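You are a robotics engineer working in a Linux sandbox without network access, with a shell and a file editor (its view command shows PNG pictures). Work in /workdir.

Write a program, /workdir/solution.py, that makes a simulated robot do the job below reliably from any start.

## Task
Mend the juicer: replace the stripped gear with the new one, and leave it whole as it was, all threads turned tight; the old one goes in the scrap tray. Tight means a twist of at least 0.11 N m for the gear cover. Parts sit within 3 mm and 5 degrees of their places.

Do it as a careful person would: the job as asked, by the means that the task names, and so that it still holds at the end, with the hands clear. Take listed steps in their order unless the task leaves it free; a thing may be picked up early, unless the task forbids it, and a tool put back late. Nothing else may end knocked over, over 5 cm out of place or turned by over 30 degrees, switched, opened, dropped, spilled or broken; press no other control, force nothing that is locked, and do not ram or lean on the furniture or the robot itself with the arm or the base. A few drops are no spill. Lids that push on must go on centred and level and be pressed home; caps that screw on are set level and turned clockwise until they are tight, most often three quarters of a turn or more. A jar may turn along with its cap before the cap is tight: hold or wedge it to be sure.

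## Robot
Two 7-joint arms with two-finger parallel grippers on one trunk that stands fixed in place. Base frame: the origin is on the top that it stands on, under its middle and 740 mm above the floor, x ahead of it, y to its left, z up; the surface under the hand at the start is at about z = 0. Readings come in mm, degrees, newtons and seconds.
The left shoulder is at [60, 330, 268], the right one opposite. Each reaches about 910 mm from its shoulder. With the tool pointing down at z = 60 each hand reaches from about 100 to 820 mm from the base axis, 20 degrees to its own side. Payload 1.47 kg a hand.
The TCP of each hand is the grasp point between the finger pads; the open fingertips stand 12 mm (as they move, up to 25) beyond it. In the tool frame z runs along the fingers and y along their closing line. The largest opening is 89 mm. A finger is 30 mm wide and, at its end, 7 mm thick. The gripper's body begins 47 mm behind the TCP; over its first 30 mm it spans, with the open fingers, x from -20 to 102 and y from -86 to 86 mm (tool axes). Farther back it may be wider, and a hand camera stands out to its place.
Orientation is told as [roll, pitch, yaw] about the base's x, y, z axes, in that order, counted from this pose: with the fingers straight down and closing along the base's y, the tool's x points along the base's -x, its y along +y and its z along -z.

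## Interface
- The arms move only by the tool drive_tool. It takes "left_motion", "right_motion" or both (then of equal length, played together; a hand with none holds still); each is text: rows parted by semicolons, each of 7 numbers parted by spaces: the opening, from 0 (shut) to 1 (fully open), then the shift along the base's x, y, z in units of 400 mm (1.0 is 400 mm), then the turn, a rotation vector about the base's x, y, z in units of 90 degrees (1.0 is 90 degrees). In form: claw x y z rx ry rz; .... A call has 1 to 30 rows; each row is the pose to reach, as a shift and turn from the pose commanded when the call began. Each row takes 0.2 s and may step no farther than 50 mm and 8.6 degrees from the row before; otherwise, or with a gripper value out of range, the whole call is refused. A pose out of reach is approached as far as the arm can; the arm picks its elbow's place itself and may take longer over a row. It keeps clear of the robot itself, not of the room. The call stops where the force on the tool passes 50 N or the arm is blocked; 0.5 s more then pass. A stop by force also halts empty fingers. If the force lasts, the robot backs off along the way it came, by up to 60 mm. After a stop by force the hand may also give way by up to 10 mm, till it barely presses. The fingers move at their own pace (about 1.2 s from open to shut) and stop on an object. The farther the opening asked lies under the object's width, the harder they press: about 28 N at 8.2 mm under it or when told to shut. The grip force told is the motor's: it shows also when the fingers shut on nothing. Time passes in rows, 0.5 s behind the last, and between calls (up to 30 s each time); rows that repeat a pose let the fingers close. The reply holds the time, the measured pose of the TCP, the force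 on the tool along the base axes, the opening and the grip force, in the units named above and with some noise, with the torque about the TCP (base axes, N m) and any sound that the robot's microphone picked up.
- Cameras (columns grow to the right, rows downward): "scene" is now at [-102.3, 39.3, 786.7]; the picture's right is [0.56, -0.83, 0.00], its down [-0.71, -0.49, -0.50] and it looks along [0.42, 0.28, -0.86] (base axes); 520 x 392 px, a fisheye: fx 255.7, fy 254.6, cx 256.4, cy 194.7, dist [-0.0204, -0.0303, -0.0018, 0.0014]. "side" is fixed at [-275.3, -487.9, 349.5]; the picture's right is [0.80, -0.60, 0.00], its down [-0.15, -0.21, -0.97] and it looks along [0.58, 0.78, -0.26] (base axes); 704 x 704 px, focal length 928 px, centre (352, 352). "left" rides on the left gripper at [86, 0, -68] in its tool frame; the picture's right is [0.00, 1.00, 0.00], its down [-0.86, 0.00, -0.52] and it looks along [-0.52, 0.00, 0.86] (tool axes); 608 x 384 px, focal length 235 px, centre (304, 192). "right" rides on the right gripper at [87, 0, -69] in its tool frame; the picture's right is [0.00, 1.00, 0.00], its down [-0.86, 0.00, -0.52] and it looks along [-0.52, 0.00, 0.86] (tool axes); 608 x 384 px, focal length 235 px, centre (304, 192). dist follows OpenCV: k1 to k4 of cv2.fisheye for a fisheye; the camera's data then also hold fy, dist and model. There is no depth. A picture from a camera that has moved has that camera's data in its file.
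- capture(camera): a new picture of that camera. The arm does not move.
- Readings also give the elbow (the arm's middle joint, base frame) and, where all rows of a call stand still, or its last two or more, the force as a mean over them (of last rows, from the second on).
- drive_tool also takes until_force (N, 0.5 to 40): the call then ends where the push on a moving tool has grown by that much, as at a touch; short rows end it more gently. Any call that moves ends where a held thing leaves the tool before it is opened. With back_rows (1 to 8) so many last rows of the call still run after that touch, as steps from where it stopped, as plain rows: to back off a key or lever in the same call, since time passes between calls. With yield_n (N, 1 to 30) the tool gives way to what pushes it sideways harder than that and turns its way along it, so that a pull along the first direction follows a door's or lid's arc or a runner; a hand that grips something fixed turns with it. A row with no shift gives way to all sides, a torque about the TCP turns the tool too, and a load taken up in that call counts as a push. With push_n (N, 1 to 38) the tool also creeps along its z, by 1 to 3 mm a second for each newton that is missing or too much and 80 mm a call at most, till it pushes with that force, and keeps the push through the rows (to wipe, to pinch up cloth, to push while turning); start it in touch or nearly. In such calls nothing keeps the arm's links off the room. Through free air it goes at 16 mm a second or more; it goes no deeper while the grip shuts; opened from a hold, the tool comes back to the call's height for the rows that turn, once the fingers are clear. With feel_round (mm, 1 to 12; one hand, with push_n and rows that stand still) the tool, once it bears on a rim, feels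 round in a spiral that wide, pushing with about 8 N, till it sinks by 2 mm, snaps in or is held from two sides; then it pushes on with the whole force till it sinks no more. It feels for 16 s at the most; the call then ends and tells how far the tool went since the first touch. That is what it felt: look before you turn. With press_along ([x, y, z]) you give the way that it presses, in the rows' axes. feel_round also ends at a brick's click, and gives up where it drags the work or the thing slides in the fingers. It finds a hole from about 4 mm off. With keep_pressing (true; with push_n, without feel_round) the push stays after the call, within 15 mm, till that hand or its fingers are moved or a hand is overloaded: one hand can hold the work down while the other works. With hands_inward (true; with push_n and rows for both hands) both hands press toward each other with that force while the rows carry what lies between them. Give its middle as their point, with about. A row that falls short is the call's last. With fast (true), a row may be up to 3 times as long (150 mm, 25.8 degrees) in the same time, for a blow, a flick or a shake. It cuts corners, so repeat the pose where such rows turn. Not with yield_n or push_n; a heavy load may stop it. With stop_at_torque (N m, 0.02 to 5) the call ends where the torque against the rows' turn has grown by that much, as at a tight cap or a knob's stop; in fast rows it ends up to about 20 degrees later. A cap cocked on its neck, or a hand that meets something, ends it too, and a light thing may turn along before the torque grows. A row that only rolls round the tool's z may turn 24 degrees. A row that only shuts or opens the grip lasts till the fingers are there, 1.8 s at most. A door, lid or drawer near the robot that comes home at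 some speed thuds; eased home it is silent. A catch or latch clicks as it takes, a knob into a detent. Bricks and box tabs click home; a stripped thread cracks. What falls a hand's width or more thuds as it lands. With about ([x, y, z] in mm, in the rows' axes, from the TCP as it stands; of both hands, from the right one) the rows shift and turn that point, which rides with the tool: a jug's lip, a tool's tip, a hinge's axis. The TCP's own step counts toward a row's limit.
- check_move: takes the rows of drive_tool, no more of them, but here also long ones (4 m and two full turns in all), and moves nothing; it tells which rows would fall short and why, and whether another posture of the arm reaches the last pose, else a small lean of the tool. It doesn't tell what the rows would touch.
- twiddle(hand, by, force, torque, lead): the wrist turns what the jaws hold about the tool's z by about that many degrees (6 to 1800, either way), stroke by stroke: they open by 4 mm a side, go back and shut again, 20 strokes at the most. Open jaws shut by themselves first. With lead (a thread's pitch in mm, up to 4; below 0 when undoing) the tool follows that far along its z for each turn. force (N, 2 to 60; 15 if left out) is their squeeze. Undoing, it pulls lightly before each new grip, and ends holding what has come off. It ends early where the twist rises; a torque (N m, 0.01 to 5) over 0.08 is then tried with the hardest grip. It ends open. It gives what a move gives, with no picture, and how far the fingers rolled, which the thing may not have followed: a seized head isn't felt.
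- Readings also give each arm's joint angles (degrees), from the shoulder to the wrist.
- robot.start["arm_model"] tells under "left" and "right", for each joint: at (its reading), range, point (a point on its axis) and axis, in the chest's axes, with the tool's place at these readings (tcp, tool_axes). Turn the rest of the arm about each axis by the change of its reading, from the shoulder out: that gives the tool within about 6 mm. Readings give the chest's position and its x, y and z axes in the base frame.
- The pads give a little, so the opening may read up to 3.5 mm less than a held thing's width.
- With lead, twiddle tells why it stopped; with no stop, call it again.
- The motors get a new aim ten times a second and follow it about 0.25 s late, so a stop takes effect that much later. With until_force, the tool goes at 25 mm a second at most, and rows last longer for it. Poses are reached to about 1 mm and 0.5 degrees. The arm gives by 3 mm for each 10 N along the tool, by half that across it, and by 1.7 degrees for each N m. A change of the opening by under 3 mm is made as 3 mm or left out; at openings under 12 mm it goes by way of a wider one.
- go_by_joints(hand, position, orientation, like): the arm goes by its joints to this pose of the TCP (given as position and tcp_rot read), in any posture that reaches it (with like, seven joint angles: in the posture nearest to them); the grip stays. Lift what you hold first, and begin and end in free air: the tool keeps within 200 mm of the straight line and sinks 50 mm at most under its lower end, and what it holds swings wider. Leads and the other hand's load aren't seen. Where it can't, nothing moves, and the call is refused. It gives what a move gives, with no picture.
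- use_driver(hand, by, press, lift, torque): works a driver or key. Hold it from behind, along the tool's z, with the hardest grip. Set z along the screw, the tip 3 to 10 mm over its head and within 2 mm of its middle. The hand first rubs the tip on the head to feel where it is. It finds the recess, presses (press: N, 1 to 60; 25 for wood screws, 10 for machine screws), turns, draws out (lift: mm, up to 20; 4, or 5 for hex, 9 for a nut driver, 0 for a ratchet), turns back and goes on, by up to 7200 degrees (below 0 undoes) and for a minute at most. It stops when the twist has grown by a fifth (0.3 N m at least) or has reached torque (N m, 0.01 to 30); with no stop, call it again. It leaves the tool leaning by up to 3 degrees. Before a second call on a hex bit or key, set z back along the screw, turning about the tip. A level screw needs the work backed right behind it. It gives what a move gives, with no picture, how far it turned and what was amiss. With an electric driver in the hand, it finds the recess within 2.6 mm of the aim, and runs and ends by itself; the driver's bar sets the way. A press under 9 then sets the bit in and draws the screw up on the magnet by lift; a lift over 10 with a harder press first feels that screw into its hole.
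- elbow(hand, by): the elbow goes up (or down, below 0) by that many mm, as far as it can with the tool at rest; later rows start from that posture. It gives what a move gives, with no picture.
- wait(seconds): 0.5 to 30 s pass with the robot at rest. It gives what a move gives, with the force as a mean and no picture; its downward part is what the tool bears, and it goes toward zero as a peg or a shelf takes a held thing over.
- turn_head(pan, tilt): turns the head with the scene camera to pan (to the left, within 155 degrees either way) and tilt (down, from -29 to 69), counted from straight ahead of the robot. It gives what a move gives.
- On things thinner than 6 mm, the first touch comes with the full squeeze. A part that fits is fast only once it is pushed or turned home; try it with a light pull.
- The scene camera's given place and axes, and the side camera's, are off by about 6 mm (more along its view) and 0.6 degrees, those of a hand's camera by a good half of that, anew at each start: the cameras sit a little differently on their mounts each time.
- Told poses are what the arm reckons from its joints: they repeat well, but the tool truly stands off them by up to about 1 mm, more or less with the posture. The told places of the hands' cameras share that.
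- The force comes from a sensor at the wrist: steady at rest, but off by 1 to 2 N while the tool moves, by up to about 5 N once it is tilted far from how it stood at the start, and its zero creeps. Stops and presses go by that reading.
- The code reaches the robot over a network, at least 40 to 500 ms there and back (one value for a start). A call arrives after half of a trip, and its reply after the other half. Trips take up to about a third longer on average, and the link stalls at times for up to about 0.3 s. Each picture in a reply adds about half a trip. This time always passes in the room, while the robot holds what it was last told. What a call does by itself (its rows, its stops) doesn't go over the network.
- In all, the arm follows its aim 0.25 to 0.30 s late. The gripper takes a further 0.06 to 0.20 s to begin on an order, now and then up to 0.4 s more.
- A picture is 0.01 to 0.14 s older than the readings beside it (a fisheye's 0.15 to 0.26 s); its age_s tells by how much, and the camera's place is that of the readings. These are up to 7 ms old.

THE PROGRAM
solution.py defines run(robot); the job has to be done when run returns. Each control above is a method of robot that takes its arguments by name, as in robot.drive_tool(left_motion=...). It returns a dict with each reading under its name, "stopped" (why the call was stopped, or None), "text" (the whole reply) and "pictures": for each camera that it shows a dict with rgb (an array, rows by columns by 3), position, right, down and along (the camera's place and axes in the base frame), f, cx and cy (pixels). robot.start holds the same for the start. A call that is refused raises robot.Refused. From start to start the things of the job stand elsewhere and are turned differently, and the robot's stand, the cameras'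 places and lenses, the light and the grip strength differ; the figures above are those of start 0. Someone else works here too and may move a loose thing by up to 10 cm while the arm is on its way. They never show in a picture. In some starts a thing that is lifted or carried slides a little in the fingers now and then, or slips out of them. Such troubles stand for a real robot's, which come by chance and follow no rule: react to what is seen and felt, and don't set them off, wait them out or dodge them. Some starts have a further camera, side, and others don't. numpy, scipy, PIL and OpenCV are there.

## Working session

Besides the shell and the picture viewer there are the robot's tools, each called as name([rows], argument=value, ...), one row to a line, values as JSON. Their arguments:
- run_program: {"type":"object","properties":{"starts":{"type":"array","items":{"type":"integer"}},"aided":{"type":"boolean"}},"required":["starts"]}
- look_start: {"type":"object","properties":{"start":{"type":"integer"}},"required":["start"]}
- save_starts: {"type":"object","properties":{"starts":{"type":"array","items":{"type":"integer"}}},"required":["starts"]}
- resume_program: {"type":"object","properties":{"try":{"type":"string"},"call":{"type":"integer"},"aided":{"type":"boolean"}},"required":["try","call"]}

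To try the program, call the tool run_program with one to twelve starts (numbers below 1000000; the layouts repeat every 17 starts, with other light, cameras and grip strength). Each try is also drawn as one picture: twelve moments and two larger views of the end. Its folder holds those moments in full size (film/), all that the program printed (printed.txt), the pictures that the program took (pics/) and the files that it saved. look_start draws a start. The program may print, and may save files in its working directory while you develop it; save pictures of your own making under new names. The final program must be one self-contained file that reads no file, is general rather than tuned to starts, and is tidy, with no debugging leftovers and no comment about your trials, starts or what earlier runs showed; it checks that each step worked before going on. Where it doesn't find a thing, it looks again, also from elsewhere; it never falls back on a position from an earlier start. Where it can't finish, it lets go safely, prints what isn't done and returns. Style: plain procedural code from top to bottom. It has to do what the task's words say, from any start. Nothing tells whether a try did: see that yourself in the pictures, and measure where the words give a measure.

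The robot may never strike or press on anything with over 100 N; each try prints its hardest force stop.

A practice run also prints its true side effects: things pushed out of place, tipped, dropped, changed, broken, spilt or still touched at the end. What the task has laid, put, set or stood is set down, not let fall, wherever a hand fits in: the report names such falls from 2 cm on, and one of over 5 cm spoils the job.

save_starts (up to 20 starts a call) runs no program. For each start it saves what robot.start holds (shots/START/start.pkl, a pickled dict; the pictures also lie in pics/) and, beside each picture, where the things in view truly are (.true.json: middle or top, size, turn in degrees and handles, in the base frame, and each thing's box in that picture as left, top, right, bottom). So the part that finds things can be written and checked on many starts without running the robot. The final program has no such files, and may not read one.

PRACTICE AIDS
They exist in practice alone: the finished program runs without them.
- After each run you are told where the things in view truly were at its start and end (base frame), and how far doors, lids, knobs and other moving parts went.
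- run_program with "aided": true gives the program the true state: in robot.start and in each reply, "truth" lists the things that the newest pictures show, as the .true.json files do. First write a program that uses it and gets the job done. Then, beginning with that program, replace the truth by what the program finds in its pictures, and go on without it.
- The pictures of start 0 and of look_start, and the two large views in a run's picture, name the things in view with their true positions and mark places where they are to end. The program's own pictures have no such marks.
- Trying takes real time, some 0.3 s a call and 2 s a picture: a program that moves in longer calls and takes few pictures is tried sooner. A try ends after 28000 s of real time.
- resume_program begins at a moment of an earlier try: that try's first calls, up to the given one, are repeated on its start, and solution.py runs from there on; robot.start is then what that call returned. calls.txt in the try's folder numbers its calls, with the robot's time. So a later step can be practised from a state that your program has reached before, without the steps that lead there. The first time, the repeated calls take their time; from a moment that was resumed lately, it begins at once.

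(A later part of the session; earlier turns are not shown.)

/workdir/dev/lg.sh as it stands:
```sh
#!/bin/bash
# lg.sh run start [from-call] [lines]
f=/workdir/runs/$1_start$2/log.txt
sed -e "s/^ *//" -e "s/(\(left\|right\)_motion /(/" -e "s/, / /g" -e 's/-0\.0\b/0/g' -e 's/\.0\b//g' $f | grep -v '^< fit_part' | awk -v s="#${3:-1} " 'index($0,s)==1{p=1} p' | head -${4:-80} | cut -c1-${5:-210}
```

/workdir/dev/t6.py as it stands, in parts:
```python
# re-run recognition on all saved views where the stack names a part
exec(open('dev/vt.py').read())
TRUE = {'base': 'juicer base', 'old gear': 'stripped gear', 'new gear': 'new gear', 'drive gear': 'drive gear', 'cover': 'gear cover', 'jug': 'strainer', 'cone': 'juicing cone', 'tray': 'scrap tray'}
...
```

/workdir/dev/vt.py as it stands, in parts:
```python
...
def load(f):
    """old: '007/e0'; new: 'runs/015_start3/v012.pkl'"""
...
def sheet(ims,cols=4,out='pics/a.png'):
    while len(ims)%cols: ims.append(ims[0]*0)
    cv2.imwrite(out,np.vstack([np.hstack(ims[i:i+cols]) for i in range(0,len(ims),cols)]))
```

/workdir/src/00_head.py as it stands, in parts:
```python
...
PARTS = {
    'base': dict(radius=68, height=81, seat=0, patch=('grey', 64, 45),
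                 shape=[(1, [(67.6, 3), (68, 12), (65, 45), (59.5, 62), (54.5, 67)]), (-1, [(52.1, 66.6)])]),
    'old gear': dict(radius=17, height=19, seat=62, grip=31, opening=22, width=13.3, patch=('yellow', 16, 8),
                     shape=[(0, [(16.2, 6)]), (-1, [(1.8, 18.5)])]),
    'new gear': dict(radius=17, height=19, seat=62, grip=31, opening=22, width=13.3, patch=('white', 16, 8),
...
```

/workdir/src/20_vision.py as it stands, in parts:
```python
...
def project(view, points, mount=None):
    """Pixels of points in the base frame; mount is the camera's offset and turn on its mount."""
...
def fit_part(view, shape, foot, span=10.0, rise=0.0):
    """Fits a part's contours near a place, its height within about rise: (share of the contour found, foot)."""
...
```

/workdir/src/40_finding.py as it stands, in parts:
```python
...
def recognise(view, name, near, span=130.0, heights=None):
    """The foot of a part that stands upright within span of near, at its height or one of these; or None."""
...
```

run_program(starts=[0,1,2,3,4,5,6,7,8,9,10,11], aided=true)

```text
start 0: the program ran to its end; ended at 259 s after 148 calls; force stops 1, the hardest at 50 N; side effects: press gear is still touched; picture: runs/016_start0/film.png
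truly, at the start (base frame, mm): juicer base middle [310.0, 192.0, 40.0], turned -115.0 degrees; new gear middle [165.0, 159.0, 10.0], turned -47.0 degrees; juice jug middle [306.0, 182.0, 115.0], turned -115.0 degrees; strainer middle [310.0, 192.0, 147.0], turned -115.0 degrees; juicing cone middle [310.0, 192.0, 165.0], turned -115.0 degrees; gear cover middle [310.0, 192.0, 87.0], turned -115.0 degrees; press scrap top [185.0, -50.0, 4.0], turned -90.0 degrees; juicer leaflet middle [464.0, 534.0, 133.0], turned -85.0 degrees; scrap tray middle [185.0, -50.0, 13.0], turned -90.0 degrees; ring gear middle [220.0, -200.0, 29.0], turned -90.0 degrees
truly, at the end (base frame, mm): juicer base middle [310.0, 192.0, 40.0], turned -116.0 degrees; new gear middle [317.0, 161.0, 78.0], turned 42.0 degrees; drive gear middle [455.0, 161.0, 52.0], turned -116.0 degrees; juice jug middle [360.0, -30.0, 26.0], turned -113.0 degrees; strainer middle [365.0, -20.0, 58.0], turned -113.0 degrees; juicing cone middle [424.0, 85.0, 26.0], turned -145.0 degrees; gear cover middle [545.0, 86.0, 25.0], turned 85.0 degrees; stripped gear middle [190.0, -47.0, 14.0], turned -115.0 degrees; press scrap top [185.0, -50.0, 4.0], turned -90.0 degrees; scrap tray middle [185.0, -50.0, 13.0], turned -90.0 degrees; ring gear middle [220.0, -200.0, 29.0], turned -90.0 degrees; juicer leaflet middle [464.0, 534.0, 133.0], turned -85.0 degrees; planet carrier middle [265.0, -260.0, 23.0], turned -90.0 degrees; wear plate middle [175.0, -260.0, 23.0], turned -90.0 degrees
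t53 #35 !! take_off jug/lift the jug left the fingers
t258 #147 !! put_on new gear/bring_to_seat the new gear does not go home
t259 #148 !! recover new gear/lift the new gear does not come up: stopped in row 3 (right hand): the force on the tool passed its limit at 50 N (
Not done: the new gear does not come up: stopped in row 3 (right hand): the force on the tool passed its limit at 50 N (the readings are from after the stop); the commanded pose is now the measured one
end 148 calls 28 pics 548 s real; cpu 12

start 1: the program ran to its end; ended at 411 s after 215 calls; force stops 0; side effects: none; picture: runs/016_start1/film.png
truly, at the start (base frame, mm): juicer base middle [284.0, 181.0, 40.0], turned -60.0 degrees; new gear middle [43.0, 108.0, 10.0], turned 102.0 degrees; juice jug middle [289.0, 171.0, 115.0], turned -60.0 degrees; strainer middle [284.0, 181.0, 147.0], turned -60.0 degrees; juicing cone middle [284.0, 181.0, 165.0], turned -60.0 degrees; gear cover middle [284.0, 181.0, 87.0], turned -60.0 degrees; press scrap top [185.0, -50.0, 4.0], turned -90.0 degrees; juicer leaflet middle [546.0, 422.0, 133.0], turned -90.0 degrees; scrap tray middle [185.0, -50.0, 13.0], turned -90.0 degrees
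truly, at the end (base frame, mm): juicer base middle [284.0, 181.0, 40.0], turned -60.0 degrees; new gear middle [301.0, 151.0, 72.0], turned 102.0 degrees; juice jug middle [289.0, 172.0, 116.0], turned -61.0 degrees; strainer middle [284.0, 181.0, 148.0], turned -61.0 degrees; juicing cone middle [284.0, 181.0, 165.0], turned -61.0 degrees; gear cover middle [284.0, 181.0, 87.0], turned 45.0 degrees; stripped gear middle [183.0, -49.0, 14.0], turned -60.0 degrees; press scrap top [185.0, -50.0, 4.0], turned -90.0 degrees; scrap tray middle [185.0, -50.0, 13.0], turned -90.0 degrees; juicer leaflet middle [546.0, 422.0, 133.0], turned -90.0 degrees; ring gear middle [220.0, -200.0, 29.0], turned -90.0 degrees
end 215 calls 38 pics 701 s real; cpu 15

start 2: the program ran to its end; ended at 498 s after 249 calls; force stops 0; side effects: none; picture: runs/016_start2/film.png
truly, at the start (base frame, mm): juicer base middle [403.0, -263.0, 40.0], turned -134.0 degrees; new gear middle [151.0, -245.0, 10.0], turned 99.0 degrees; juice jug middle [396.0, -271.0, 115.0], turned -134.0 degrees; strainer middle [403.0, -263.0, 147.0], turned -134.0 degrees; juicing cone middle [403.0, -263.0, 165.0], turned -134.0 degrees; gear cover middle [403.0, -263.0, 87.0], turned -134.0 degrees; press scrap top [235.0, -400.0, 4.0], turned -90.0 degrees; scrap tray middle [235.0, -400.0, 13.0], turned -90.0 degrees; ring gear middle [270.0, -550.0, 29.0], turned -90.0 degrees; planet carrier middle [315.0, -610.0, 23.0], turned -90.0 degrees; wear plate middle [225.0, -610.0, 23.0], turned -90.0 degrees; juicer leaflet middle [576.0, 110.0, 133.0], turned -106.0 degrees; gear board middle [270.0, -640.0, 12.0], turned 0.0 degrees
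truly, at the end (base frame, mm): juicer base middle [403.0, -263.0, 40.0], turned -134.0 degrees; new gear middle [380.0, -288.0, 72.0], turned 9.0 degrees; juice jug middle [396.0, -271.0, 115.0], turned -133.0 degrees; strainer middle [403.0, -263.0, 147.0], turned -133.0 degrees; juicing cone middle [403.0, -263.0, 165.0], turned -104.0 degrees; gear cover middle [403.0, -263.0, 87.0], turned -155.0 degrees; stripped gear middle [232.0, -399.0, 14.0], turned -134.0 degrees; press scrap top [235.0, -400.0, 4.0], turned -90.0 degrees; scrap tray middle [235.0, -400.0, 13.0], turned -90.0 degrees; ring gear middle [270.0, -550.0, 29.0], turned -90.0 degrees; planet carrier middle [315.0, -610.0, 23.0], turned -90.0 degrees; juicer leaflet middle [576.0, 110.0, 133.0], turned -106.0 degrees
end 249 calls 45 pics 766 s real; cpu 17

start 3: the program ran to its end; ended at 448 s after 216 calls; force stops 0; side effects: none; picture: runs/016_start3/film.png
truly, at the start (base frame, mm): juicer base middle [241.0, 227.0, 40.0], turned -93.0 degrees; new gear middle [142.0, 119.0, 10.0], turned -168.0 degrees; juice jug middle [240.0, 216.0, 115.0], turned -93.0 degrees; strainer middle [241.0, 227.0, 147.0], turned -93.0 degrees; juicing cone middle [241.0, 227.0, 165.0], turned -93.0 degrees; gear cover middle [241.0, 227.0, 87.0], turned -93.0 degrees; press scrap top [185.0, -50.0, 4.0], turned -90.0 degrees; juicer leaflet middle [483.0, 534.0, 133.0], turned -87.0 degrees; scrap tray middle [185.0, -50.0, 13.0], turned -90.0 degrees; ring gear middle [220.0, -200.0, 29.0], turned -90.0 degrees; planet carrier middle [265.0, -260.0, 23.0], turned -90.0 degrees
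truly, at the end (base frame, mm): juicer base middle [241.0, 227.0, 40.0], turned -93.0 degrees; new gear middle [239.0, 193.0, 72.0], turned -168.0 degrees; juice jug middle [241.0, 216.0, 115.0], turned -93.0 degrees; strainer middle [241.0, 227.0, 147.0], turned -93.0 degrees; juicing cone middle [241.0, 227.0, 165.0], turned 111.0 degrees; gear cover middle [241.0, 227.0, 87.0], turned -60.0 degrees; stripped gear middle [190.0, -48.0, 13.0], turned -93.0 degrees; press scrap top [185.0, -50.0, 4.0], turned -90.0 degrees; scrap tray middle [185.0, -50.0, 13.0], turned -90.0 degrees; juicer leaflet middle [483.0, 534.0, 133.0], turned -87.0 degrees
end 216 calls 38 pics 788 s real; cpu 14

start 4: the program ran to its end; ended at 411 s after 216 calls; force stops 0; side effects: none; picture: runs/016_start4/film.png
truly, at the start (base frame, mm): juicer base middle [311.0, 186.0, 40.0], turned -97.0 degrees; new gear middle [144.0, 164.0, 10.0], turned -107.0 degrees; juice jug middle [310.0, 175.0, 115.0], turned -97.0 degrees; strainer middle [311.0, 186.0, 147.0], turned -97.0 degrees; juicing cone middle [311.0, 186.0, 165.0], turned -97.0 degrees; gear cover middle [311.0, 186.0, 87.0], turned -97.0 degrees; press scrap top [185.0, -50.0, 4.0], turned -90.0 degrees; juicer leaflet middle [422.0, 544.0, 133.0], turned -85.0 degrees; scrap tray middle [185.0, -50.0, 13.0], turned -90.0 degrees; ring gear middle [220.0, -200.0, 29.0], turned -90.0 degrees
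truly, at the end (base frame, mm): juicer base middle [311.0, 186.0, 40.0], turned -97.0 degrees; new gear middle [308.0, 153.0, 72.0], turned -46.0 degrees; juice jug middle [310.0, 175.0, 116.0], turned -98.0 degrees; strainer middle [311.0, 186.0, 148.0], turned -98.0 degrees; juicing cone middle [311.0, 186.0, 165.0], turned -142.0 degrees; gear cover middle [311.0, 186.0, 87.0], turned -10.0 degrees; stripped gear middle [184.0, -49.0, 13.0], turned -97.0 degrees; press scrap top [185.0, -50.0, 4.0], turned -90.0 degrees; scrap tray middle [185.0, -50.0, 13.0], turned -90.0 degrees; juicer leaflet middle [422.0, 544.0, 133.0], turned -85.0 degrees
end 216 calls 38 pics 705 s real; cpu 15

start 5: the program ran to its end; ended at 409 s after 221 calls; force stops 0; side effects: none; picture: runs/016_start5/film.png
truly, at the start (base frame, mm): juicer base middle [335.0, -194.0, 40.0], turned 77.0 degrees; new gear middle [284.0, -51.0, 10.0], turned 12.0 degrees; juice jug middle [338.0, -184.0, 115.0], turned 77.0 degrees; strainer middle [335.0, -194.0, 147.0], turned 77.0 degrees; juicing cone middle [335.0, -194.0, 165.0], turned 77.0 degrees; gear cover middle [335.0, -194.0, 87.0], turned 77.0 degrees; press scrap top [148.0, -77.0, 4.0], turned -136.0 degrees; juicer leaflet middle [246.0, -584.0, 133.0], turned 124.0 degrees
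truly, at the end (base frame, mm): juicer base middle [336.0, -194.0, 40.0], turned 77.0 degrees; new gear middle [343.0, -161.0, 72.0], turned -3.0 degrees; juice jug middle [338.0, -183.0, 115.0], turned 78.0 degrees; strainer middle [336.0, -193.0, 147.0], turned 78.0 degrees; juicing cone middle [336.0, -194.0, 165.0], turned -164.0 degrees; gear cover middle [336.0, -194.0, 87.0], turned 145.0 degrees; stripped gear middle [149.0, -76.0, 13.0], turned 77.0 degrees; press scrap top [148.0, -77.0, 4.0], turned -136.0 degrees; scrap tray middle [148.0, -77.0, 13.0], turned -136.0 degrees; juicer leaflet middle [243.0, -585.0, 133.0], turned 125.0 degrees
end 221 calls 39 pics 729 s real; cpu 14

start 6: the program ran to its end; ended at 34 s after 22 calls; force stops 0; side effects: press cone is still touched; picture: runs/016_start6/film.png
truly, at the start (base frame, mm): juicer base middle [310.0, -61.0, 40.0], turned 74.0 degrees; new gear middle [332.0, -243.0, 10.0], turned 148.0 degrees; juice jug middle [313.0, -51.0, 115.0], turned 74.0 degrees; strainer middle [310.0, -61.0, 147.0], turned 74.0 degrees; juicing cone middle [310.0, -61.0, 165.0], turned 74.0 degrees; gear cover middle [310.0, -61.0, 87.0], turned 74.0 degrees; press scrap top [165.0, 46.0, 4.0], turned -142.0 degrees; scrap tray middle [165.0, 46.0, 13.0], turned -142.0 degrees; juicer leaflet middle [255.0, -572.0, 133.0], turned 135.0 degrees
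truly, at the end (base frame, mm): juicer base middle [310.0, -61.0, 40.0], turned 74.0 degrees; new gear middle [332.0, -243.0, 10.0], turned 148.0 degrees; juice jug middle [313.0, -51.0, 115.0], turned 74.0 degrees; strainer middle [310.0, -61.0, 147.0], turned 74.0 degrees; juicing cone middle [311.0, -62.0, 215.0], turned 74.0 degrees; gear cover middle [310.0, -61.0, 87.0], turned 74.0 degrees; press scrap top [165.0, 46.0, 4.0], turned -142.0 degrees; scrap tray middle [165.0, 46.0, 13.0], turned -142.0 degrees; ring gear middle [-14.0, 127.0, 29.0], turned 135.0 degrees
t34 #22 !! take_off cone/put_aside loop of ufunc does not support argument 0 of type NoneType which has no callable radians method
 options, costs = free_spots(HELD['name'])
                     ~~~~~~~~~~^^^^^^^^^^^^^^
  File "solution.py", line 574, in free_spots
    room = clearance(feet) - part['radius']
           ~~~~~~~~~^^^^^^
  File "solution.py", line 459, in clearance
    posts.append((PLACES['jug'] + HANDLE_GRIP * heading(ROOM['handle']), 18, PLACES['jug'][2] + 60))
                                                ~~~~~~~^^^^^^^^^^^^^^^^
  File "solution.py", line 66, in heading
    return np.array([np.cos(np.radians(angle)), np.sin(np.radians(angle)), 0.0])
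                            ~~~~~~~~~~^^^^^^^
TypeError: loop of ufunc does not support argument 0 of type NoneType which has no callable radians method

end 22 calls 9 pics 71 s real; cpu 6

start 7: the program ran to its end; ended at 356 s after 217 calls; force stops 0; side effects: none; picture: runs/016_start7/film.png
truly, at the start (base frame, mm): juicer base middle [277.0, 204.0, 40.0], turned -111.0 degrees; new gear middle [104.0, -53.0, 10.0], turned -28.0 degrees; juice jug middle [273.0, 194.0, 115.0], turned -111.0 degrees; strainer middle [277.0, 204.0, 147.0], turned -111.0 degrees; juicing cone middle [277.0, 204.0, 165.0], turned -111.0 degrees; gear cover middle [277.0, 204.0, 87.0], turned -111.0 degrees; press scrap top [235.0, -200.0, 4.0], turned -90.0 degrees; juicer leaflet middle [528.0, 364.0, 133.0], turned -76.0 degrees; scrap tray middle [235.0, -200.0, 13.0], turned -90.0 degrees
truly, at the end (base frame, mm): juicer base middle [277.0, 204.0, 40.0], turned -111.0 degrees; new gear middle [264.0, 172.0, 72.0], turned 76.0 degrees; juice jug middle [272.0, 192.0, 115.0], turned -112.0 degrees; strainer middle [277.0, 203.0, 147.0], turned -112.0 degrees; juicing cone middle [277.0, 204.0, 165.0], turned -114.0 degrees; gear cover middle [277.0, 204.0, 87.0], turned -86.0 degrees; stripped gear middle [233.0, -199.0, 14.0], turned -111.0 degrees; press scrap top [235.0, -200.0, 4.0], turned -90.0 degrees; juicer leaflet middle [528.0, 364.0, 133.0], turned -76.0 degrees
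end 217 calls 38 pics 696 s real; cpu 15

start 8: the program ran to its end; ended at 362 s after 215 calls; force stops 0; side effects: none; picture: runs/016_start8/film.png
truly, at the start (base frame, mm): juicer base middle [244.0, 287.0, 40.0], turned -67.0 degrees; new gear middle [261.0, 21.0, 10.0], turned 69.0 degrees; juice jug middle [248.0, 277.0, 115.0], turned -67.0 degrees; strainer middle [244.0, 287.0, 147.0], turned -67.0 degrees; juicing cone middle [244.0, 287.0, 165.0], turned -67.0 degrees; gear cover middle [244.0, 287.0, 87.0], turned -67.0 degrees; press scrap top [157.0, 24.0, 4.0], turned -81.0 degrees; juicer leaflet middle [543.0, 430.0, 133.0], turned -105.0 degrees; scrap tray middle [157.0, 24.0, 13.0], turned -81.0 degrees; ring gear middle [220.0, -200.0, 29.0], turned -90.0 degrees; planet carrier middle [265.0, -260.0, 23.0], turned -90.0 degrees
truly, at the end (base frame, mm): juicer base middle [242.0, 288.0, 40.0], turned -65.0 degrees; new gear middle [257.0, 257.0, 72.0], turned 67.0 degrees; juice jug middle [246.0, 278.0, 115.0], turned -65.0 degrees; strainer middle [242.0, 288.0, 147.0], turned -65.0 degrees; juicing cone middle [242.0, 287.0, 165.0], turned 159.0 degrees; gear cover middle [242.0, 288.0, 87.0], turned -33.0 degrees; stripped gear middle [155.0, 28.0, 14.0], turned -65.0 degrees; press scrap top [157.0, 24.0, 4.0], turned -81.0 degrees; juicer leaflet middle [543.0, 430.0, 133.0], turned -105.0 degrees; scrap tray middle [157.0, 24.0, 13.0], turned -81.0 degrees
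end 215 calls 38 pics 691 s real; cpu 14

start 9: the program ran to its end; ended at 384 s after 215 calls; force stops 0; side effects: none; picture: runs/016_start9/film.png
truly, at the start (base frame, mm): juicer base middle [279.0, 275.0, 40.0], turned -154.0 degrees; new gear middle [165.0, 118.0, 10.0], turned -96.0 degrees; juice jug middle [270.0, 271.0, 115.0], turned -154.0 degrees; strainer middle [279.0, 275.0, 147.0], turned -154.0 degrees; juicing cone middle [279.0, 275.0, 165.0], turned -154.0 degrees; gear cover middle [279.0, 275.0, 87.0], turned -154.0 degrees; press scrap top [143.0, -11.0, 4.0], turned -10.0 degrees; drill leaflet middle [539.0, -520.0, 133.0], turned -90.0 degrees; juicer leaflet middle [526.0, 362.0, 133.0], turned -89.0 degrees; nylon planet gear middle [270.0, -330.0, 19.0], turned -90.0 degrees; steel planet gear middle [270.0, -380.0, 19.0], turned -90.0 degrees; planet carrier middle [265.0, -260.0, 23.0], turned -90.0 degrees
truly, at the end (base frame, mm): juicer base middle [279.0, 275.0, 40.0], turned -154.0 degrees; juice jug middle [270.0, 271.0, 115.0], turned -154.0 degrees; strainer middle [280.0, 276.0, 147.0], turned -154.0 degrees; juicing cone middle [280.0, 275.0, 165.0], turned -124.0 degrees; gear cover middle [279.0, 275.0, 87.0], turned -89.0 degrees; stripped gear middle [142.0, -13.0, 14.0], turned -154.0 degrees; press scrap top [143.0, -11.0, 4.0], turned -10.0 degrees; juicer leaflet middle [526.0, 362.0, 133.0], turned -89.0 degrees; scrap tray middle [143.0, -11.0, 13.0], turned -10.0 degrees
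end 215 calls 38 pics 728 s real; cpu 15

start 10: the program ran to its end; ended at 398 s after 217 calls; force stops 0; side effects: none; picture: runs/016_start10/film.png
truly, at the start (base frame, mm): juicer base middle [170.0, 182.0, 40.0], turned -86.0 degrees; new gear middle [241.0, -51.0, 10.0], turned 81.0 degrees; juice jug middle [171.0, 171.0, 115.0], turned -86.0 degrees; strainer middle [170.0, 182.0, 147.0], turned -86.0 degrees; juicing cone middle [170.0, 182.0, 165.0], turned -86.0 degrees; gear cover middle [170.0, 182.0, 87.0], turned -86.0 degrees; press scrap top [235.0, -200.0, 4.0], turned -90.0 degrees; juicer leaflet middle [489.0, 417.0, 133.0], turned -99.0 degrees
truly, at the end (base frame, mm): juicer base middle [173.0, 175.0, 40.0], turned -83.0 degrees; new gear middle [177.0, 141.0, 72.0], turned 68.0 degrees; juice jug middle [174.0, 164.0, 115.0], turned -86.0 degrees; strainer middle [173.0, 175.0, 147.0], turned -86.0 degrees; juicing cone middle [173.0, 175.0, 165.0], turned 169.0 degrees; gear cover middle [173.0, 175.0, 87.0], turned -54.0 degrees; stripped gear middle [239.0, -199.0, 14.0], turned -100.0 degrees; press scrap top [235.0, -200.0, 4.0], turned -90.0 degrees; juicer leaflet middle [489.0, 417.0, 133.0], turned -99.0 degrees
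end 217 calls 38 pics 678 s real; cpu 15

start 11: the program ran to its end; ended at 458 s after 218 calls; force stops 0; side effects: none; picture: runs/016_start11/film.png
truly, at the start (base frame, mm): juicer base middle [182.0, 25.0, 40.0], turned -90.0 degrees; new gear middle [186.0, -96.0, 10.0], turned -29.0 degrees; juice jug middle [182.0, 14.0, 115.0], turned -90.0 degrees; strainer middle [182.0, 25.0, 147.0], turned -90.0 degrees; juicing cone middle [182.0, 25.0, 165.0], turned -90.0 degrees; gear cover middle [182.0, 25.0, 87.0], turned -90.0 degrees; press scrap top [251.0, -274.0, 4.0], turned -152.0 degrees; juicer leaflet middle [463.0, 252.0, 133.0], turned -98.0 degrees; scrap tray middle [251.0, -274.0, 13.0], turned -152.0 degrees; ring gear middle [270.0, -450.0, 29.0], turned -90.0 degrees
truly, at the end (base frame, mm): juicer base middle [181.0, 25.0, 40.0], turned -90.0 degrees; new gear middle [182.0, -9.0, 72.0], turned -14.0 degrees; juice jug middle [182.0, 14.0, 115.0], turned -90.0 degrees; strainer middle [182.0, 25.0, 147.0], turned -90.0 degrees; juicing cone middle [182.0, 25.0, 165.0], turned -150.0 degrees; gear cover middle [181.0, 25.0, 87.0], turned -53.0 degrees; stripped gear middle [259.0, -268.0, 14.0], turned -135.0 degrees; press scrap top [251.0, -274.0, 4.0], turned -152.0 degrees; scrap tray middle [251.0, -274.0, 13.0], turned -152.0 degrees; juicer leaflet middle [463.0, 252.0, 133.0], turned -98.0 degrees
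end 218 calls 38 pics 760 s real; cpu 15
```

```bash
cd /workdir && dev/lg.sh 016 0 30 32 200; echo ......; dev/lg.sh 016 0 132 60 230
```

```text
#30 t44 drive ((19)) [289.2 146.4 250.3] [0.1 -0.2 -115.8] F [0 -0.6 0.1] M [0.09 0 0] w 35.6 J7 0.6 
#31 capture v010
T drive gear [310 192 122] tilt 0 yaw -115 footz 69 
< recognise jug [311.2 191.7 89] = [311.1 191.8 89] err [1.1 -0.2]
< handle_direction [311.1 191.8 89] = -115.45 
< over_handle  = ([274.2 114.2 134] -115.48) 
#32 t46 drive ((5)) [274.1 114 203.7] [0.1 -0.2 -115.2] F [-0.1 -0.5 0] M [0.07 -0.02 0] w 35.6 J7 -0.1 
#33 t49.6 drive ((15) (until_force 4.00)) [274.3 114.1 133.5] [0.1 -0.3 -115.2] F [-0.4 -0.4 0.3] M [0.05 -0.06 0] w 35.6 J7 -0.5 
#34 t50.6 drive ((2)) [274.1 114 134.4] [0.3 0.2 -115.2] F [-0.1 -0.6 0.3] M [0.1 0.04 -0.01] w 10.8 J7 -0.3 
> lift 
#35 t52.8 drive ((10)) [274 114.1 231.3] [-0.1 0.3 -115.2] F [-0.2 -0.5 0.2] M [0.06 -0.04 0] w 0 J7 -0.6 stopped in row 9 (right hand): the held thing left the tool; the commanded pose is now the mea
H juice jug in tool [74.5 0.2 116.7] tilt 0 footz 89
H strainer in tool [84.9 0.9 84.7] tilt 0 footz 133
!! Trouble('the jug left the fingers')
> recover jug
#36 t53.8 drive ((2)) [274.2 114.2 231.6] [-0.1 0.3 -115.2] F [0.1 -0.3 -0.2] M [0.05 0.02 -0.01] w 36 J7 -0.7 
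> find_again jug [310.7 192.2 186]
#37 t55.2 drive ((4)) [273.7 114 330.6] [-0.1 0.1 -115.2] F [-0.5 -0.6 -0.1] M [0.08 -0.09 -0.01] w 36 J7 -0.5 
#38 capture v011
< recognise jug [310.7 192.2 186] 220 = [311.3 191.1 89] err [0.3 0.1]
> examine jug 36 250.00
#39 check_move every row is in reach
#40 t59.8 drive ((17)) [311.5 190.9 250.3] [-0.1 0 0.2] F [-0.2 -0.7 0.1] M [0.09 -0.02 0] w 36 J7 -113.8 
#41 capture v012
< recognise jug [311.3 191.1 89] = [311.3 191.1 89] err [0.3 0.1]
< examine jug 36 250.00 = {..} 
#42 capture v013
< handle_direction [311.3 191.1 89] = -113.97 
> take_off jug
> grip jug
> over_handle 
#43 check_move every row is in reach
......
#132 t199.4 drive ((13)) [170 175.5 102.7] [0 0 -90] F [-0.2 -0.5 0.3] M [0.08 -0.03 0] w 22.4 J7 -7.1 
#133 capture v026
< recognise new gear [170 174.9 0] = [164 170.8 0] err [-1 11.8]
< examine new gear 22 31.00 = {..} 
#134 t201.1 drive ((4)) [163.9 170.8 50.3] [0 -0.1 -90] F [-0.5 -0.5 0.2] M [0.06 -0.07 -0.01] w 22.4 J7 -4.7 
#135 t204.1 drive ((12) (until_force 2.50)) [164.3 170.6 31.2] [0 -0.1 -90] F [-0.8 -0.6 -0.2] M [0.09 -0.13 -0.01] w 22.4 J7 -3.9 
#136 t205.5 drive ((2)) [164.3 170.6 31.3] [0 -0.1 -90] F [-0.7 -0.6 -0.2] M [0.05 -0.11 -0.01] w 12.7 J7 -3.9 
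> lift 
#137 t206.7 drive ((3)) [164.1 170.7 45.3] [0 -0.1 -90] F [-0.3 -0.8 -0.2] M [0.11 -0.05 -0.02] w 12.7 J7 -4.4 
H new gear in tool [-11.7 -1.1 22.3] tilt 0 footz 14
> bring_to_seat 
#138 check_move every row is in reach
> look_at_seat 0.00 160
#139 t210.7 drive ((16)) [371.1 191.6 159.9] [-0.1 0.1 -0.3] F [-0.5 -0.8 -0.5] M [0.1 -0.07 -0.01] w 12.7 J7 -111.3 
H new gear in tool [-10.9 0.5 21.9] tilt 0 footz 128
#140 capture v027
< recognise base [311.2 191.6 0] = [311.2 191.6 0] err [1.2 -0.4]
#141 t212.4 drive ((4)) [297 160.5 125.9] [-0.1 0.2 0.2] F [-0.4 -0.8 0.1] M [0.12 -0.06 -0.01] w 12.7 J7 -106.5 
H new gear in tool [-11.1 0.5 21.9] tilt 0 footz 95
#142 t214.8 drive ((16) (until_force 3.00)) [297.1 161.5 109.2] [-0.1 0.1 0.2] F [-0.4 -0.8 0] M [0.14 -0.08 -0.01] w 12.7 J7 -106.6 
H new gear in tool [-10.9 0.5 22.2] tilt 0 footz 78
#143 t221.5 drive ((2) (feel_round 4.00) (push_n 6.00)) [302.4 159.2 99.7] [0.1 -0.8 0] F [0.3 -0.7 0.6] M [0.02 -0.07 -0.02] w 12.7 J7 -105.7 the right tool went since the first touch: [5 -2.3 -9.7] | stopped in row 2 (right hand
H new gear in tool [-11.3 0.8 21.9] tilt 1 footz 68
#144 t222.5 drive ((5) (until_force 3.00)) [302.7 159.4 99.8] [0.1 -0.3 0.1] F [0.1 -0.4 0.7] M [0.02 -0.07 -0.01] w 12.7 J7 -106.3 
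H new gear in tool [-11.2 0.5 21.9] tilt 0 footz 68
#145 t239.7 drive ((2) (feel_round 4.00) (push_n 6.00)) [305.5 159.9 99.9] [0.2 -0.4 -2] F [1.1 -1.7 5.8] M [0.03 -0.14 -0.02] w 12.7 J7 -104.2 the right tool went since the first touch: [2.5 -0.3 -0.1]
H new gear in tool [-11.3 0.4 22] tilt 0 footz 68
#146 t240.6 drive ((6) (until_force 3.00)) [305 159.3 99.7] [-0.1 0 -2] F [-0.6 -0.8 0.5] M [0.09 -0.09 -0.02] w 12.7 J7 -104.5 
H new gear in tool [-11 0.1 21.7] tilt 0 footz 68
#147 t257.9 drive ((2) (feel_round 4.00) (push_n 6.00)) [304.9 158.4 99.8] [0 0.1 -2.2] F [0.8 -3 6.1] M [0.05 -0.14 -0.05] w 12.7 J7 -104.1 the right tool went since the first touch: [0.3 -0.9 -0.1]
H new gear in tool [-11.1 1 21.8] tilt 0 footz 68
!! Trouble('the new gear does not go home')
> recover new gear
> lift 
#148 t258.9 drive ((6)) [305.8 161.2 99.6] [0.2 -0.3 -2.1] F [-0.7 -0.5 0.4] M [0.02 -0.1 -0.01] w 12.7 J7 -103.7 stops so far: 1 the hardest at 50 N | stopped in row 3 (right hand): the force on the tool passed its limit at 50 N 
H new gear in tool [-11.1 0.1 21.7] tilt 0 footz 68
!! Trouble('the new gear does not come up: stopped in row 3 (right hand): the force on the tool passed its limit at 50 N (the readings are from after the stop); the commanded pose is now the measured one')
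```

```bash
cd /workdir && cat > dev/slides.py <<'E'
import sys,re,glob,numpy as np
for f in sorted(sum([glob.glob('runs/%s/log.txt'%a) for a in sys.argv[1:]],[]),key=lambda s:(s[:8],int(s.split('start')[1].split('/')[0]))):
    last={}; call=''; out=[]
    for l in open(f):
        l=l.strip()
        if l.startswith('#'): call=l.split()[0]
        if l.startswith(('> grip','> regrip')): last={}
        m=re.match(r'H (.*) in tool \[(.*)\] tilt (\S+) footz (\S+)',l)
        if m and m[1]!='juice jug':
            p=np.array(m[2].split(),float); t=float(m[3])
            if m[1] in last and (np.linalg.norm(p-last[m[1]][0])>1.9 or abs(t-last[m[1]][1])>1.5): out.append('%s %s d%s tilt %g>%g z%s'%(call,m[1],(p-last[m[1]][0]).round(0).astype(int),last[m[1]][1],t,m[4]))
            last[m[1]]=(p,t)
        if l.startswith('< screw_tight') : out.append(l[2:].replace('screw_tight  =','twist'))
        if 'feel_round' in l or 'felt' in l: out.append(call+' feel')
        m=re.match(r'T (juicer base|new gear|scrap tray) .* moved (\d+)',l)
        if m and int(m[2])>1 and (m[1]!='new gear' or int(m[2])>10): out.append(call+' '+m[1]+' moved '+m[2])
    print(f[5:-8],'; '.join(out))
E
python dev/slides.py '016_start*'
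```

```text
016_start0 #82 gear cover d[-1  0 -3] tilt 0>0 z65.0; #109 drive gear d[0 0 2] tilt 0>1 z15.0; #143 feel; #145 feel; #147 feel
016_start1 #68 gear cover d[ 1  0 -2] tilt 0>0 z65.0; #77 gear cover d[ 2  0 -1] tilt 0>0 z67.0; #144 feel; #172 gear cover d[0 1 2] tilt 0>0 z64.0; twist -0.01
016_start2 #94 gear cover d[ 0  0 -2] tilt 0>0 z65.0; #196 gear cover d[ 0  0 -2] tilt 0>0 z65.0; twist -0.21
016_start3 #68 gear cover d[-1  0 -2] tilt 0>0 z65.0; #81 gear cover d[0 0 6] tilt 0>0 z13.0; twist -0.20; #214 juicing cone d[2 0 0] tilt 0>0 z139.0
016_start4 #69 gear cover d[ 1  0 -2] tilt 0>0 z65.0; twist -0.05
016_start5 #64 gear cover d[-1  0 -2] tilt 0>0 z65.0; #73 gear cover d[-2  0 -2] tilt 0>1 z66.0; #125 feel; #141 feel; #141 drive gear d[ 0  0 -1] tilt 0>2 z69.0; #142 drive gear d[-3 -1  0] tilt 2>0 z70.0; #167 gear cover d[ 0  0 -2] tilt 0>0 z65.0; #176 gear cover d[ 2 -2  2] tilt 0>0 z64.0; #185 gear cover d[ 2 -2  1] tilt 0>0 z63.0; twist -0.09
016_start6 
016_start7 #37 strainer d[2 0 7] tilt 0>4 z51.0; #38 strainer d[ 0  0 -2] tilt 4>3 z44.0; #39 strainer d[0 0 4] tilt 3>0 z44.0; #68 gear cover d[ 1  0 -2] tilt 0>0 z65.0; #129 feel; #145 feel; #145 drive gear d[0 1 0] tilt 0>2 z69.0; #146 drive gear d[0 1 0] tilt 2>0 z70.0; #173 gear cover d[-2  0  2] tilt 0>0 z64.0; twist -0.19
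016_start8 #67 gear cover d[ 0  0 -2] tilt 0>0 z65.0; #159 juicer base moved 2; twist -0.24
016_start9 #82 gear cover d[ 0  0 -1] tilt 2>0 z0.0; #143 feel; #143 drive gear d[1 0 0] tilt 0>2 z69.0; #144 drive gear d[0 1 0] tilt 2>0 z70.0; #171 gear cover d[-1  1  2] tilt 0>0 z64.0; #180 gear cover d[-1 -2  1] tilt 0>0 z62.0; twist -0.19
016_start10 #69 gear cover d[ 1  0 -2] tilt 0>0 z65.0; #130 feel; #130 juicer base moved 8; #131 new gear d[0 4 1] tilt 1>0 z62.0; #182 gear cover d[ 2 -1  1] tilt 0>0 z62.0; twist -0.18
016_start11 #68 gear cover d[ 3  0 -2] tilt 0>0 z65.0; #77 gear cover d[ 2  0 -1] tilt 0>0 z66.0; #128 feel; #146 feel; #146 drive gear d[0 0 0] tilt 0>2 z68.0; #147 drive gear d[2 0 0] tilt 2>0 z70.0; twist -0.17
```

```bash
cd /workdir && cat > dev/t5.py <<'E'
exec(open('dev/vt.py').read())
ims=[]
for f in sorted(glob.glob('runs/016_start*/v*.pkl')):
    d=pickle.load(open(f,'rb')); st=d['stack']
    if st and st[-1].startswith('examine new gear') and len(st)==3:
        v=load(f); t=v['truth']['new gear']; p=np.r_[t['centre'][:2],0]
        foot=recognise(v,'new gear',d['places']['new gear'])
        u=project(v,p+[0,0,10]); im=cv2.getRectSubPix(v['rgb'][:,:,::-1].astype(np.uint8),(70,70),(float(u[0]),float(u[1])))
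        im=cv2.resize(im,None,fx=4.5,fy=4.5,interpolation=cv2.INTER_CUBIC); cv2.putText(im,v['name'],(4,14),0,.5,(0,255,255)); ims.append(im)
        print(v['name'],(foot-p).round(1),(d['places']['new gear']-p).round(1),round(fit_part(v,PARTS['new gear']['shape'],foot,2)[0],2))
sheet(ims,6)
E
python dev/t5.py; for s in 1 4 5; do grep -B7 '< screw_tight' runs/016_start$s/log.txt | grep -v ' H ' | sed 's/^ *//' | cut -c1-330; echo; done
```

```text
016s0/v026 [-1.  11.8 -0. ] [ 5.  15.9  0. ] 0.24
016s1/v022 [-0.9  0.3  0. ] [-5.4 -1.6  0. ] 0.41
016s10/v022 [-0.2  0.2  0. ] [-0.1 -3.4  0. ] 0.46
016s11/v022 [-0.8  0.2  0. ] [-1.8  1.5  0. ] 0.42
016s2/v028 [-0.3  0.2  0. ] [-0.2 -0.8  0. ] 0.13
016s3/v022 [-0.4 -0.1  0. ] [13.8 -0.8  0. ] 0.29
016s4/v022 [-0.9  0.2  0. ] [-2.4 -5.6  0. ] 0.4
016s5/v022 [-0.4 -0.2  0. ] [-2.9 -3.4  0. ] 0.24
016s7/v022 [0.5 0.5 0. ] [ 4.5 10.5  0. ] 0.25
016s8/v022 [0.  0.2 0. ] [-8.3  2.6  0. ] 0.42
016s9/v022 [-0.2 -0.1  0. ] [0.3 2.5 0. ] 0.44
#178 capture v031
< fit_part [283.5 181.2 63.7] 6.00 2.00 = (0.82 [283.2 181.0 63.2]) 
#179 t335.7 drive ((right_motion 2)) [283.1, 181.2, 127.2] [0.1, -0.1, 0.0] F [0.3, 0.2, 0.3] M [-0.01, 0.04, -0.02] w 54.5 J7 -99.7 
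#180 t337.6 drive ((right_motion 2)) [283.1, 181.0, 127.3] [0.1, -0.1, -0.1] F [0.1, 0.0, -0.3] M [0.01, 0.01, -0.02] w 38.8 J7 -99.7 
#181 t344.1 drive ((right_motion 30) (push_n 4.00) (stop_at_torque 0.16)) [283.3, 181.3, 126.8] [0.0, -0.1, -71.7] F [0.6, 0.0, 0.3] M [0.03, 0.03, -0.03] w 38.8 J7 -32.8 stopped in row 19 (right hand): the torque grew by the amount asked; the commanded pose is now the measured one
T drive gear [284.0 181.0 122.0] tilt 0 yaw -39.0 footz 70.0 moved 0
< screw_tight  = -0.01 

#177 capture v031
< fit_part [311.6 186.4 62.9] 6.00 2.00 = (0.83 [311.3 186.3 63.2]) 
#178 t323.6 drive ((right_motion 2)) [310.7, 186.0, 127.1] [-0.2, 0.0, 0.0] F [-0.3, 0.2, -0.2] M [-0.03, -0.04, -0.02] w 54.1 J7 -104.9 
#179 t325.4 drive ((right_motion 2)) [310.7, 186.3, 127.2] [-0.2, 0.0, 0.1] F [-0.1, 0.2, -0.1] M [-0.01, -0.01, -0.01] w 38.0 J7 -104.9 
#180 t333.4 drive ((right_motion 30) (push_n 4.00) (stop_at_torque 0.16)) [311.2, 187.0, 126.7] [0.0, 0.0, -87.8] F [-0.1, -0.2, 0.5] M [0.02, 0.0, -0.06] w 38.0 J7 -22.4 stopped in row 23 (right hand): the torque grew by the amount asked; the commanded pose is now the measured one
T drive gear [311.0 186.0 122.0] tilt 0 yaw -39.0 footz 70.0 moved 1
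< screw_tight  = -0.05 

#182 capture v032
< fit_part [335.8 -193.7 63.4] 6.00 2.00 = (0.81 [335.3 -193.7 63.4]) 
#183 t323.3 drive ((left_motion 2)) [334.5, -193.7, 127.1] [-0.1, -0.1, -165.3] F [0.5, 0.0, 0.4] M [-0.02, 0.07, -0.01] w 54.0 J7 66.2 
#184 t325.1 drive ((left_motion 2)) [334.7, -193.7, 127.2] [0.1, 0.3, -165.3] F [0.2, 0.1, 0.3] M [-0.01, 0.09, 0.0] w 38.7 J7 66.4 
#185 t332.9 drive ((left_motion 30) (push_n 4.00) (stop_at_torque 0.16)) [335.6, -193.0, 126.5] [0.1, -0.1, 86.7] F [0.6, -0.2, 1.0] M [0.0, 0.11, -0.09] w 38.7 J7 -33.5 stopped in row 28 (left hand): the torque grew by the amount asked; the commanded pose is now the measured one
T drive gear [336.0 -194.0 122.0] tilt 0 yaw -4.0 footz 69.0 moved 0
< screw_tight  = -0.09 
```

View /workdir/pics/a.png

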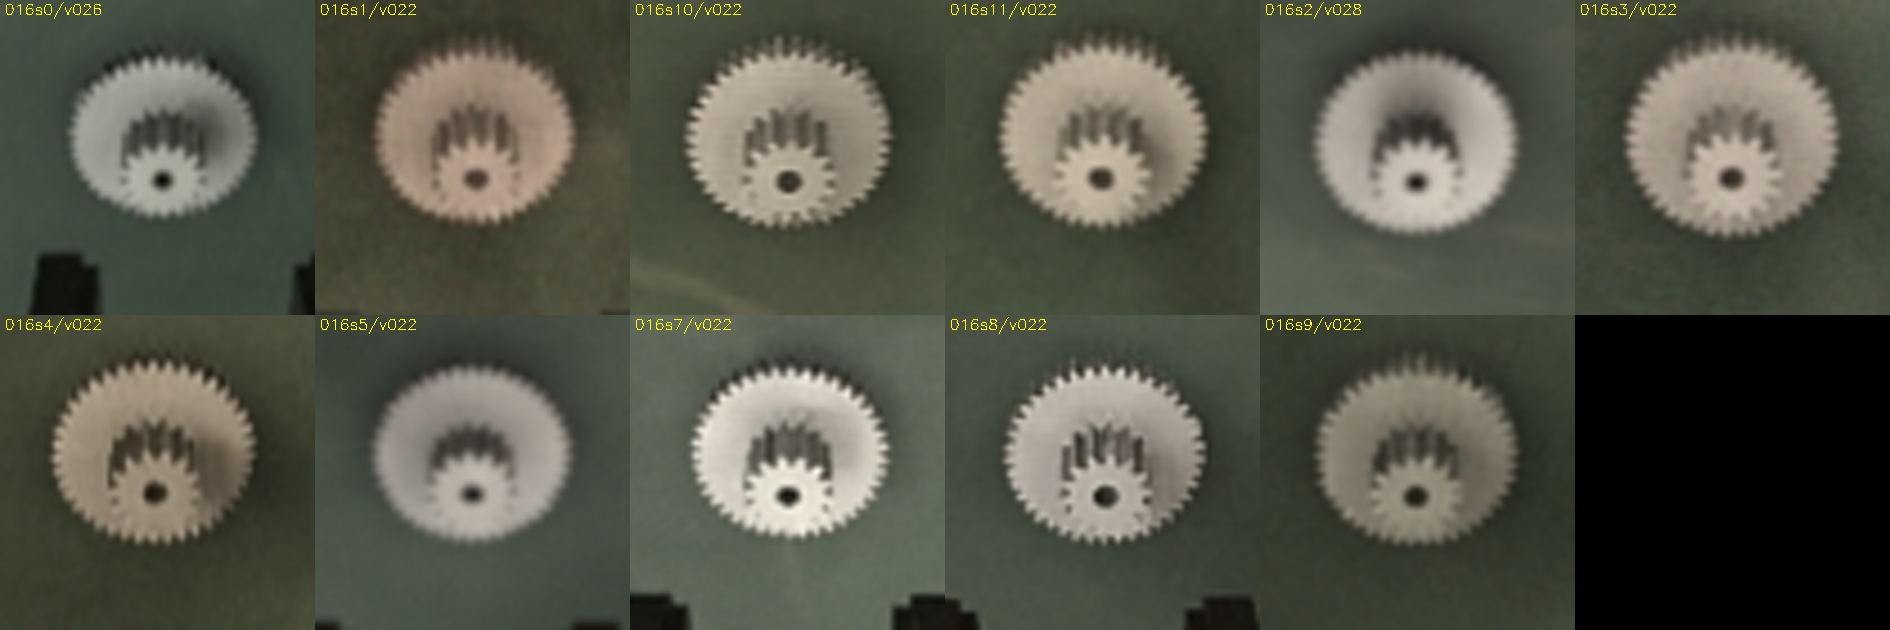

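```bash
cd /workdir && cat > dev/e14.py <<'E'
import numpy as np
def run(robot):
    r=robot.start
    h='right' if abs(r['right_width']-38.7)<3 else 'left'
    print(h,r[h+'_tcp_rot'],r[h+'_moment'])
    for i in range(9):
        r=robot.drive_tool(**{h+'_motion':'; '.join(['0 0 0 0 0 0 %.4f'%(-1.5/90)]*4)})
        t={t['name']:t for t in r['truth']}
        print(r[h+'_tcp_rot'][2],r[h+'_moment'][2],t.get('gear cover',{}).get('yaw'),t.get('juicer base',{}).get('yaw'),[l for l in r['text'].split('\n') if 'sound' in l or 'crack' in l],end=' | ')
        if r[h+'_moment'][2]<-0.27: break
E
cp dev/e14.py solution.py; sed -n 178,183p runs/016_start1/calls.txt | cut -c1-150; for s in 1 2 3 4 5 7 8 9 10 11; do grep -h 'stop_at_torque' runs/016_start$s/log.txt | sed -E 's/^ *(#[0-9]+).*torque (0\.[0-9]+)\)\) \[[^]]*, ([0-9.]+)\] \[[^]]*, ([-0-9.]+)\].* M \[[^]]*, ([-0-9.]+)\].*/\1 z\3 \4 M\5;/' | tr '\n' ' '; echo; done
```

```text
178 334.1 s capture
179 335.7 s drive_tool
180 337.6 s drive_tool
181 344.1 s drive_tool
182 345.4 s drive_tool
183 347.6 s drive_tool
#59 z130.3 -22.3 M0.01; #60 z130.5 0.3 M0.01; #68 z130.0 -22.3 M-0.02; #69 z130.2 -0.1 M-0.02; #77 z130.2 -26.9 M-0.01; #78 z130.2 -19.8 M0.0; #163 z129.1 -172.5 M-0.04; #164 z128.9 164.8 M0.01; #172 z127.0 -172.4 M0.07; #173 z127.0 165.1 M0.07; #181 z126.8 -71.7 M-0.03; 
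#85 z130.0 -126.2 M0.02; #86 z130.1 -103.9 M0.02; #94 z129.8 -126.3 M0.0; #95 z129.9 -104.1 M-0.03; #103 z130.0 -131.0 M-0.01; #104 z130.0 -123.7 M0.0; #196 z127.2 83.5 M0.03; #197 z127.0 60.9 M0.0; #205 z126.5 83.9 M0.08; #206 z126.5 60.9 M0.1; #214 z126.5 136.7 M0.09; #215 z126.5 116.1 M-0.22; 
#59 z130.0 -21.7 M-0.03; #60 z130.2 0.6 M-0.04; #68 z130.2 -22.0 M-0.03; #69 z130.4 0.8 M-0.02; #77 z129.6 -19.6 M0.0; #161 z129.3 -168.7 M0.01; #162 z129.1 169.1 M0.02; #170 z127.0 -168.0 M0.0; #171 z126.8 169.4 M0.02; #179 z127.3 -115.0 M0.01; #180 z127.0 -144.1 M-0.21; 
#60 z130.5 -22.5 M0.0; #61 z130.7 0.1 M-0.03; #69 z130.0 -22.6 M-0.01; #70 z130.2 -0.1 M-0.02; #78 z130.3 -20.1 M-0.01; #162 z129.3 -172.9 M0.02; #163 z129.1 164.9 M0.02; #171 z127.1 -172.5 M0.01; #172 z126.9 164.8 M0.04; #180 z126.7 -87.8 M-0.06; 
#55 z130.1 172.5 M0.01; #56 z130.3 -165.0 M0.03; #64 z130.0 172.8 M-0.02; #65 z130.1 -164.7 M-0.01; #73 z130.1 175.4 M-0.01; #167 z127.3 22.5 M-0.04; #168 z127.1 0.1 M0.01; #176 z126.6 22.7 M0.08; #177 z126.5 -0.1 M0.09; #185 z126.5 86.7 M-0.09; 
#59 z129.7 -22.3 M-0.01; #60 z129.9 -0.1 M-0.01; #68 z129.5 -22.6 M0.03; #69 z129.7 0.0 M0.04; #77 z130.2 -27.4 M0.0; #78 z130.3 -20.1 M0.01; #164 z129.0 -169.8 M0.03; #165 z128.9 168.1 M0.03; #173 z127.5 -169.3 M0.01; #174 z127.3 168.3 M0.02; #182 z127.1 -116.0 M0.01; #183 z126.9 -143.2 M-0.17; 
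#58 z129.7 -26.1 M0.0; #59 z129.9 -3.5 M-0.02; #67 z129.4 -25.9 M0.01; #68 z129.2 -3.4 M0.03; #76 z130.0 -30.7 M0.01; #77 z130.0 -23.5 M0.0; #162 z130.0 165.3 M0.03; #170 z126.3 -172.0 M0.13; #171 z126.2 165.5 M0.14; #179 z126.1 -118.7 M0.13; #180 z126.2 174.9 M-0.23; 
#59 z129.9 -22.7 M-0.03; #60 z130.1 0.3 M0.02; #68 z130.2 -22.4 M0.03; #69 z130.4 -0.2 M-0.02; #77 z129.9 -20.0 M0.01; #162 z129.0 -172.7 M0.02; #163 z128.8 164.7 M0.02; #171 z126.5 -172.4 M0.11; #172 z126.4 165.1 M0.13; #180 z127.0 -119.7 M0.02; #181 z126.8 -141.7 M-0.19; 
#60 z130.1 -22.5 M-0.02; #61 z130.3 0.0 M-0.01; #69 z130.3 -22.5 M-0.02; #70 z130.5 -0.2 M-0.02; #78 z129.8 -27.0 M0.01; #79 z129.9 -19.9 M0.0; #164 z128.8 -172.5 M0.03; #165 z128.6 165.1 M0.0; #173 z127.2 -172.3 M0.01; #174 z127.0 165.0 M0.04; #182 z126.9 -119.6 M0.03; #183 z126.7 -140.5 M-0.17; 
#59 z129.3 -22.2 M-0.02; #60 z129.5 0.1 M-0.03; #68 z129.8 -22.9 M-0.01; #69 z130.0 -0.2 M-0.02; #77 z129.8 -19.7 M-0.01; #165 z128.7 -172.6 M0.0; #166 z128.5 164.9 M0.01; #174 z127.1 -172.6 M0.06; #175 z127.1 165.0 M0.05; #183 z126.9 -119.5 M0.02; #184 z126.7 -140.5 M-0.19; 
```

resume_program(try="016_start1", call=181, aided=true)

```text
start 1: the program ran to its end; ended at 359 s after 9 calls; force stops 0; side effects: press drive is still touched; press cover is still touched; picture: runs/017_start1/film.png
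truly, at the start (base frame, mm): juicer base middle [284.0, 181.0, 40.0], turned -60.0 degrees; new gear middle [43.0, 108.0, 10.0], turned 102.0 degrees; juice jug middle [289.0, 171.0, 115.0], turned -60.0 degrees; strainer middle [284.0, 181.0, 147.0], turned -60.0 degrees; juicing cone middle [284.0, 181.0, 165.0], turned -60.0 degrees; gear cover middle [284.0, 181.0, 87.0], turned -60.0 degrees; press scrap top [185.0, -50.0, 4.0], turned -90.0 degrees; juicer leaflet middle [546.0, 422.0, 133.0], turned -90.0 degrees; scrap tray middle [185.0, -50.0, 13.0], turned -90.0 degrees
truly, at the end (base frame, mm): juicer base middle [284.0, 181.0, 40.0], turned -60.0 degrees; new gear middle [301.0, 151.0, 72.0], turned 102.0 degrees; drive gear middle [284.0, 181.0, 122.0], turned -51.0 degrees; juice jug middle [356.0, 0.0, 26.0], turned -60.0 degrees; strainer middle [350.0, 10.0, 58.0], turned -60.0 degrees; juicing cone middle [141.0, 175.0, 26.0], turned -61.0 degrees; gear cover middle [284.0, 181.0, 87.0], turned 31.0 degrees; stripped gear middle [183.0, -49.0, 14.0], turned -60.0 degrees; press scrap top [185.0, -50.0, 4.0], turned -90.0 degrees; scrap tray middle [185.0, -50.0, 13.0], turned -90.0 degrees; juicer leaflet middle [546.0, 422.0, 133.0], turned -90.0 degrees; ring gear middle [220.0, -200.0, 29.0], turned -90.0 degrees
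right [0.0, -0.1, -71.7] [0.03, 0.03, -0.03]
-73.0 0.05 43.0 -60.0 [] | -74.6 0.04 42.0 -60.0 [] | -76.0 0.05 40.0 -60.0 [] | -77.5 0.07 39.0 -60.0 [] | -79.0 0.07 37.0 -60.0 [] | -80.5 0.06 36.0 -60.0 [] | -81.9 0.05 34.0 -60.0 [] | -83.3 0.05 33.0 -60.0 [] | -84.8 0.05 31.0 -60.0 [] |
```

```bash
cd /workdir && cat > dev/e14.py <<'E'
import numpy as np
def run(robot):
    r=robot.start
    h='right'
    r=robot.drive_tool(right_motion='0.6 0 0 0 0 0 0; 0.6 0 0 0 0 0 0')
    r=robot.drive_tool(right_motion='0.6 0 0 0.007 0 0 0; 0.6 0 0 0.007 0 0 0')
    r=robot.drive_tool(right_motion='0 0 0 0 0 0 0; 0 0 0 0 0 0 0')
    print(r['right_position'],r['right_moment'],r['right_force'])
    for i in range(32):
        s=8 if i<6 else 2
        r=robot.drive_tool(**{h+'_motion':'; '.join(['0 0 0 %.6f 0 0 %.4f'%(-s/120/400,-s/90)]*3)})
        t={t['name']:t for t in r['truth']}
        print(r[h+'_tcp_rot'][2],r[h+'_moment'][2],r[h+'_force'][2],t.get('gear cover',{}).get('yaw'),t.get('juicer base',{}).get('yaw'),*[l for l in r['text'].split('\n') if 'sound' in l or 'crack' in l],end=' | ')
E
cp dev/e14.py solution.py
```

```text
(no output)
```

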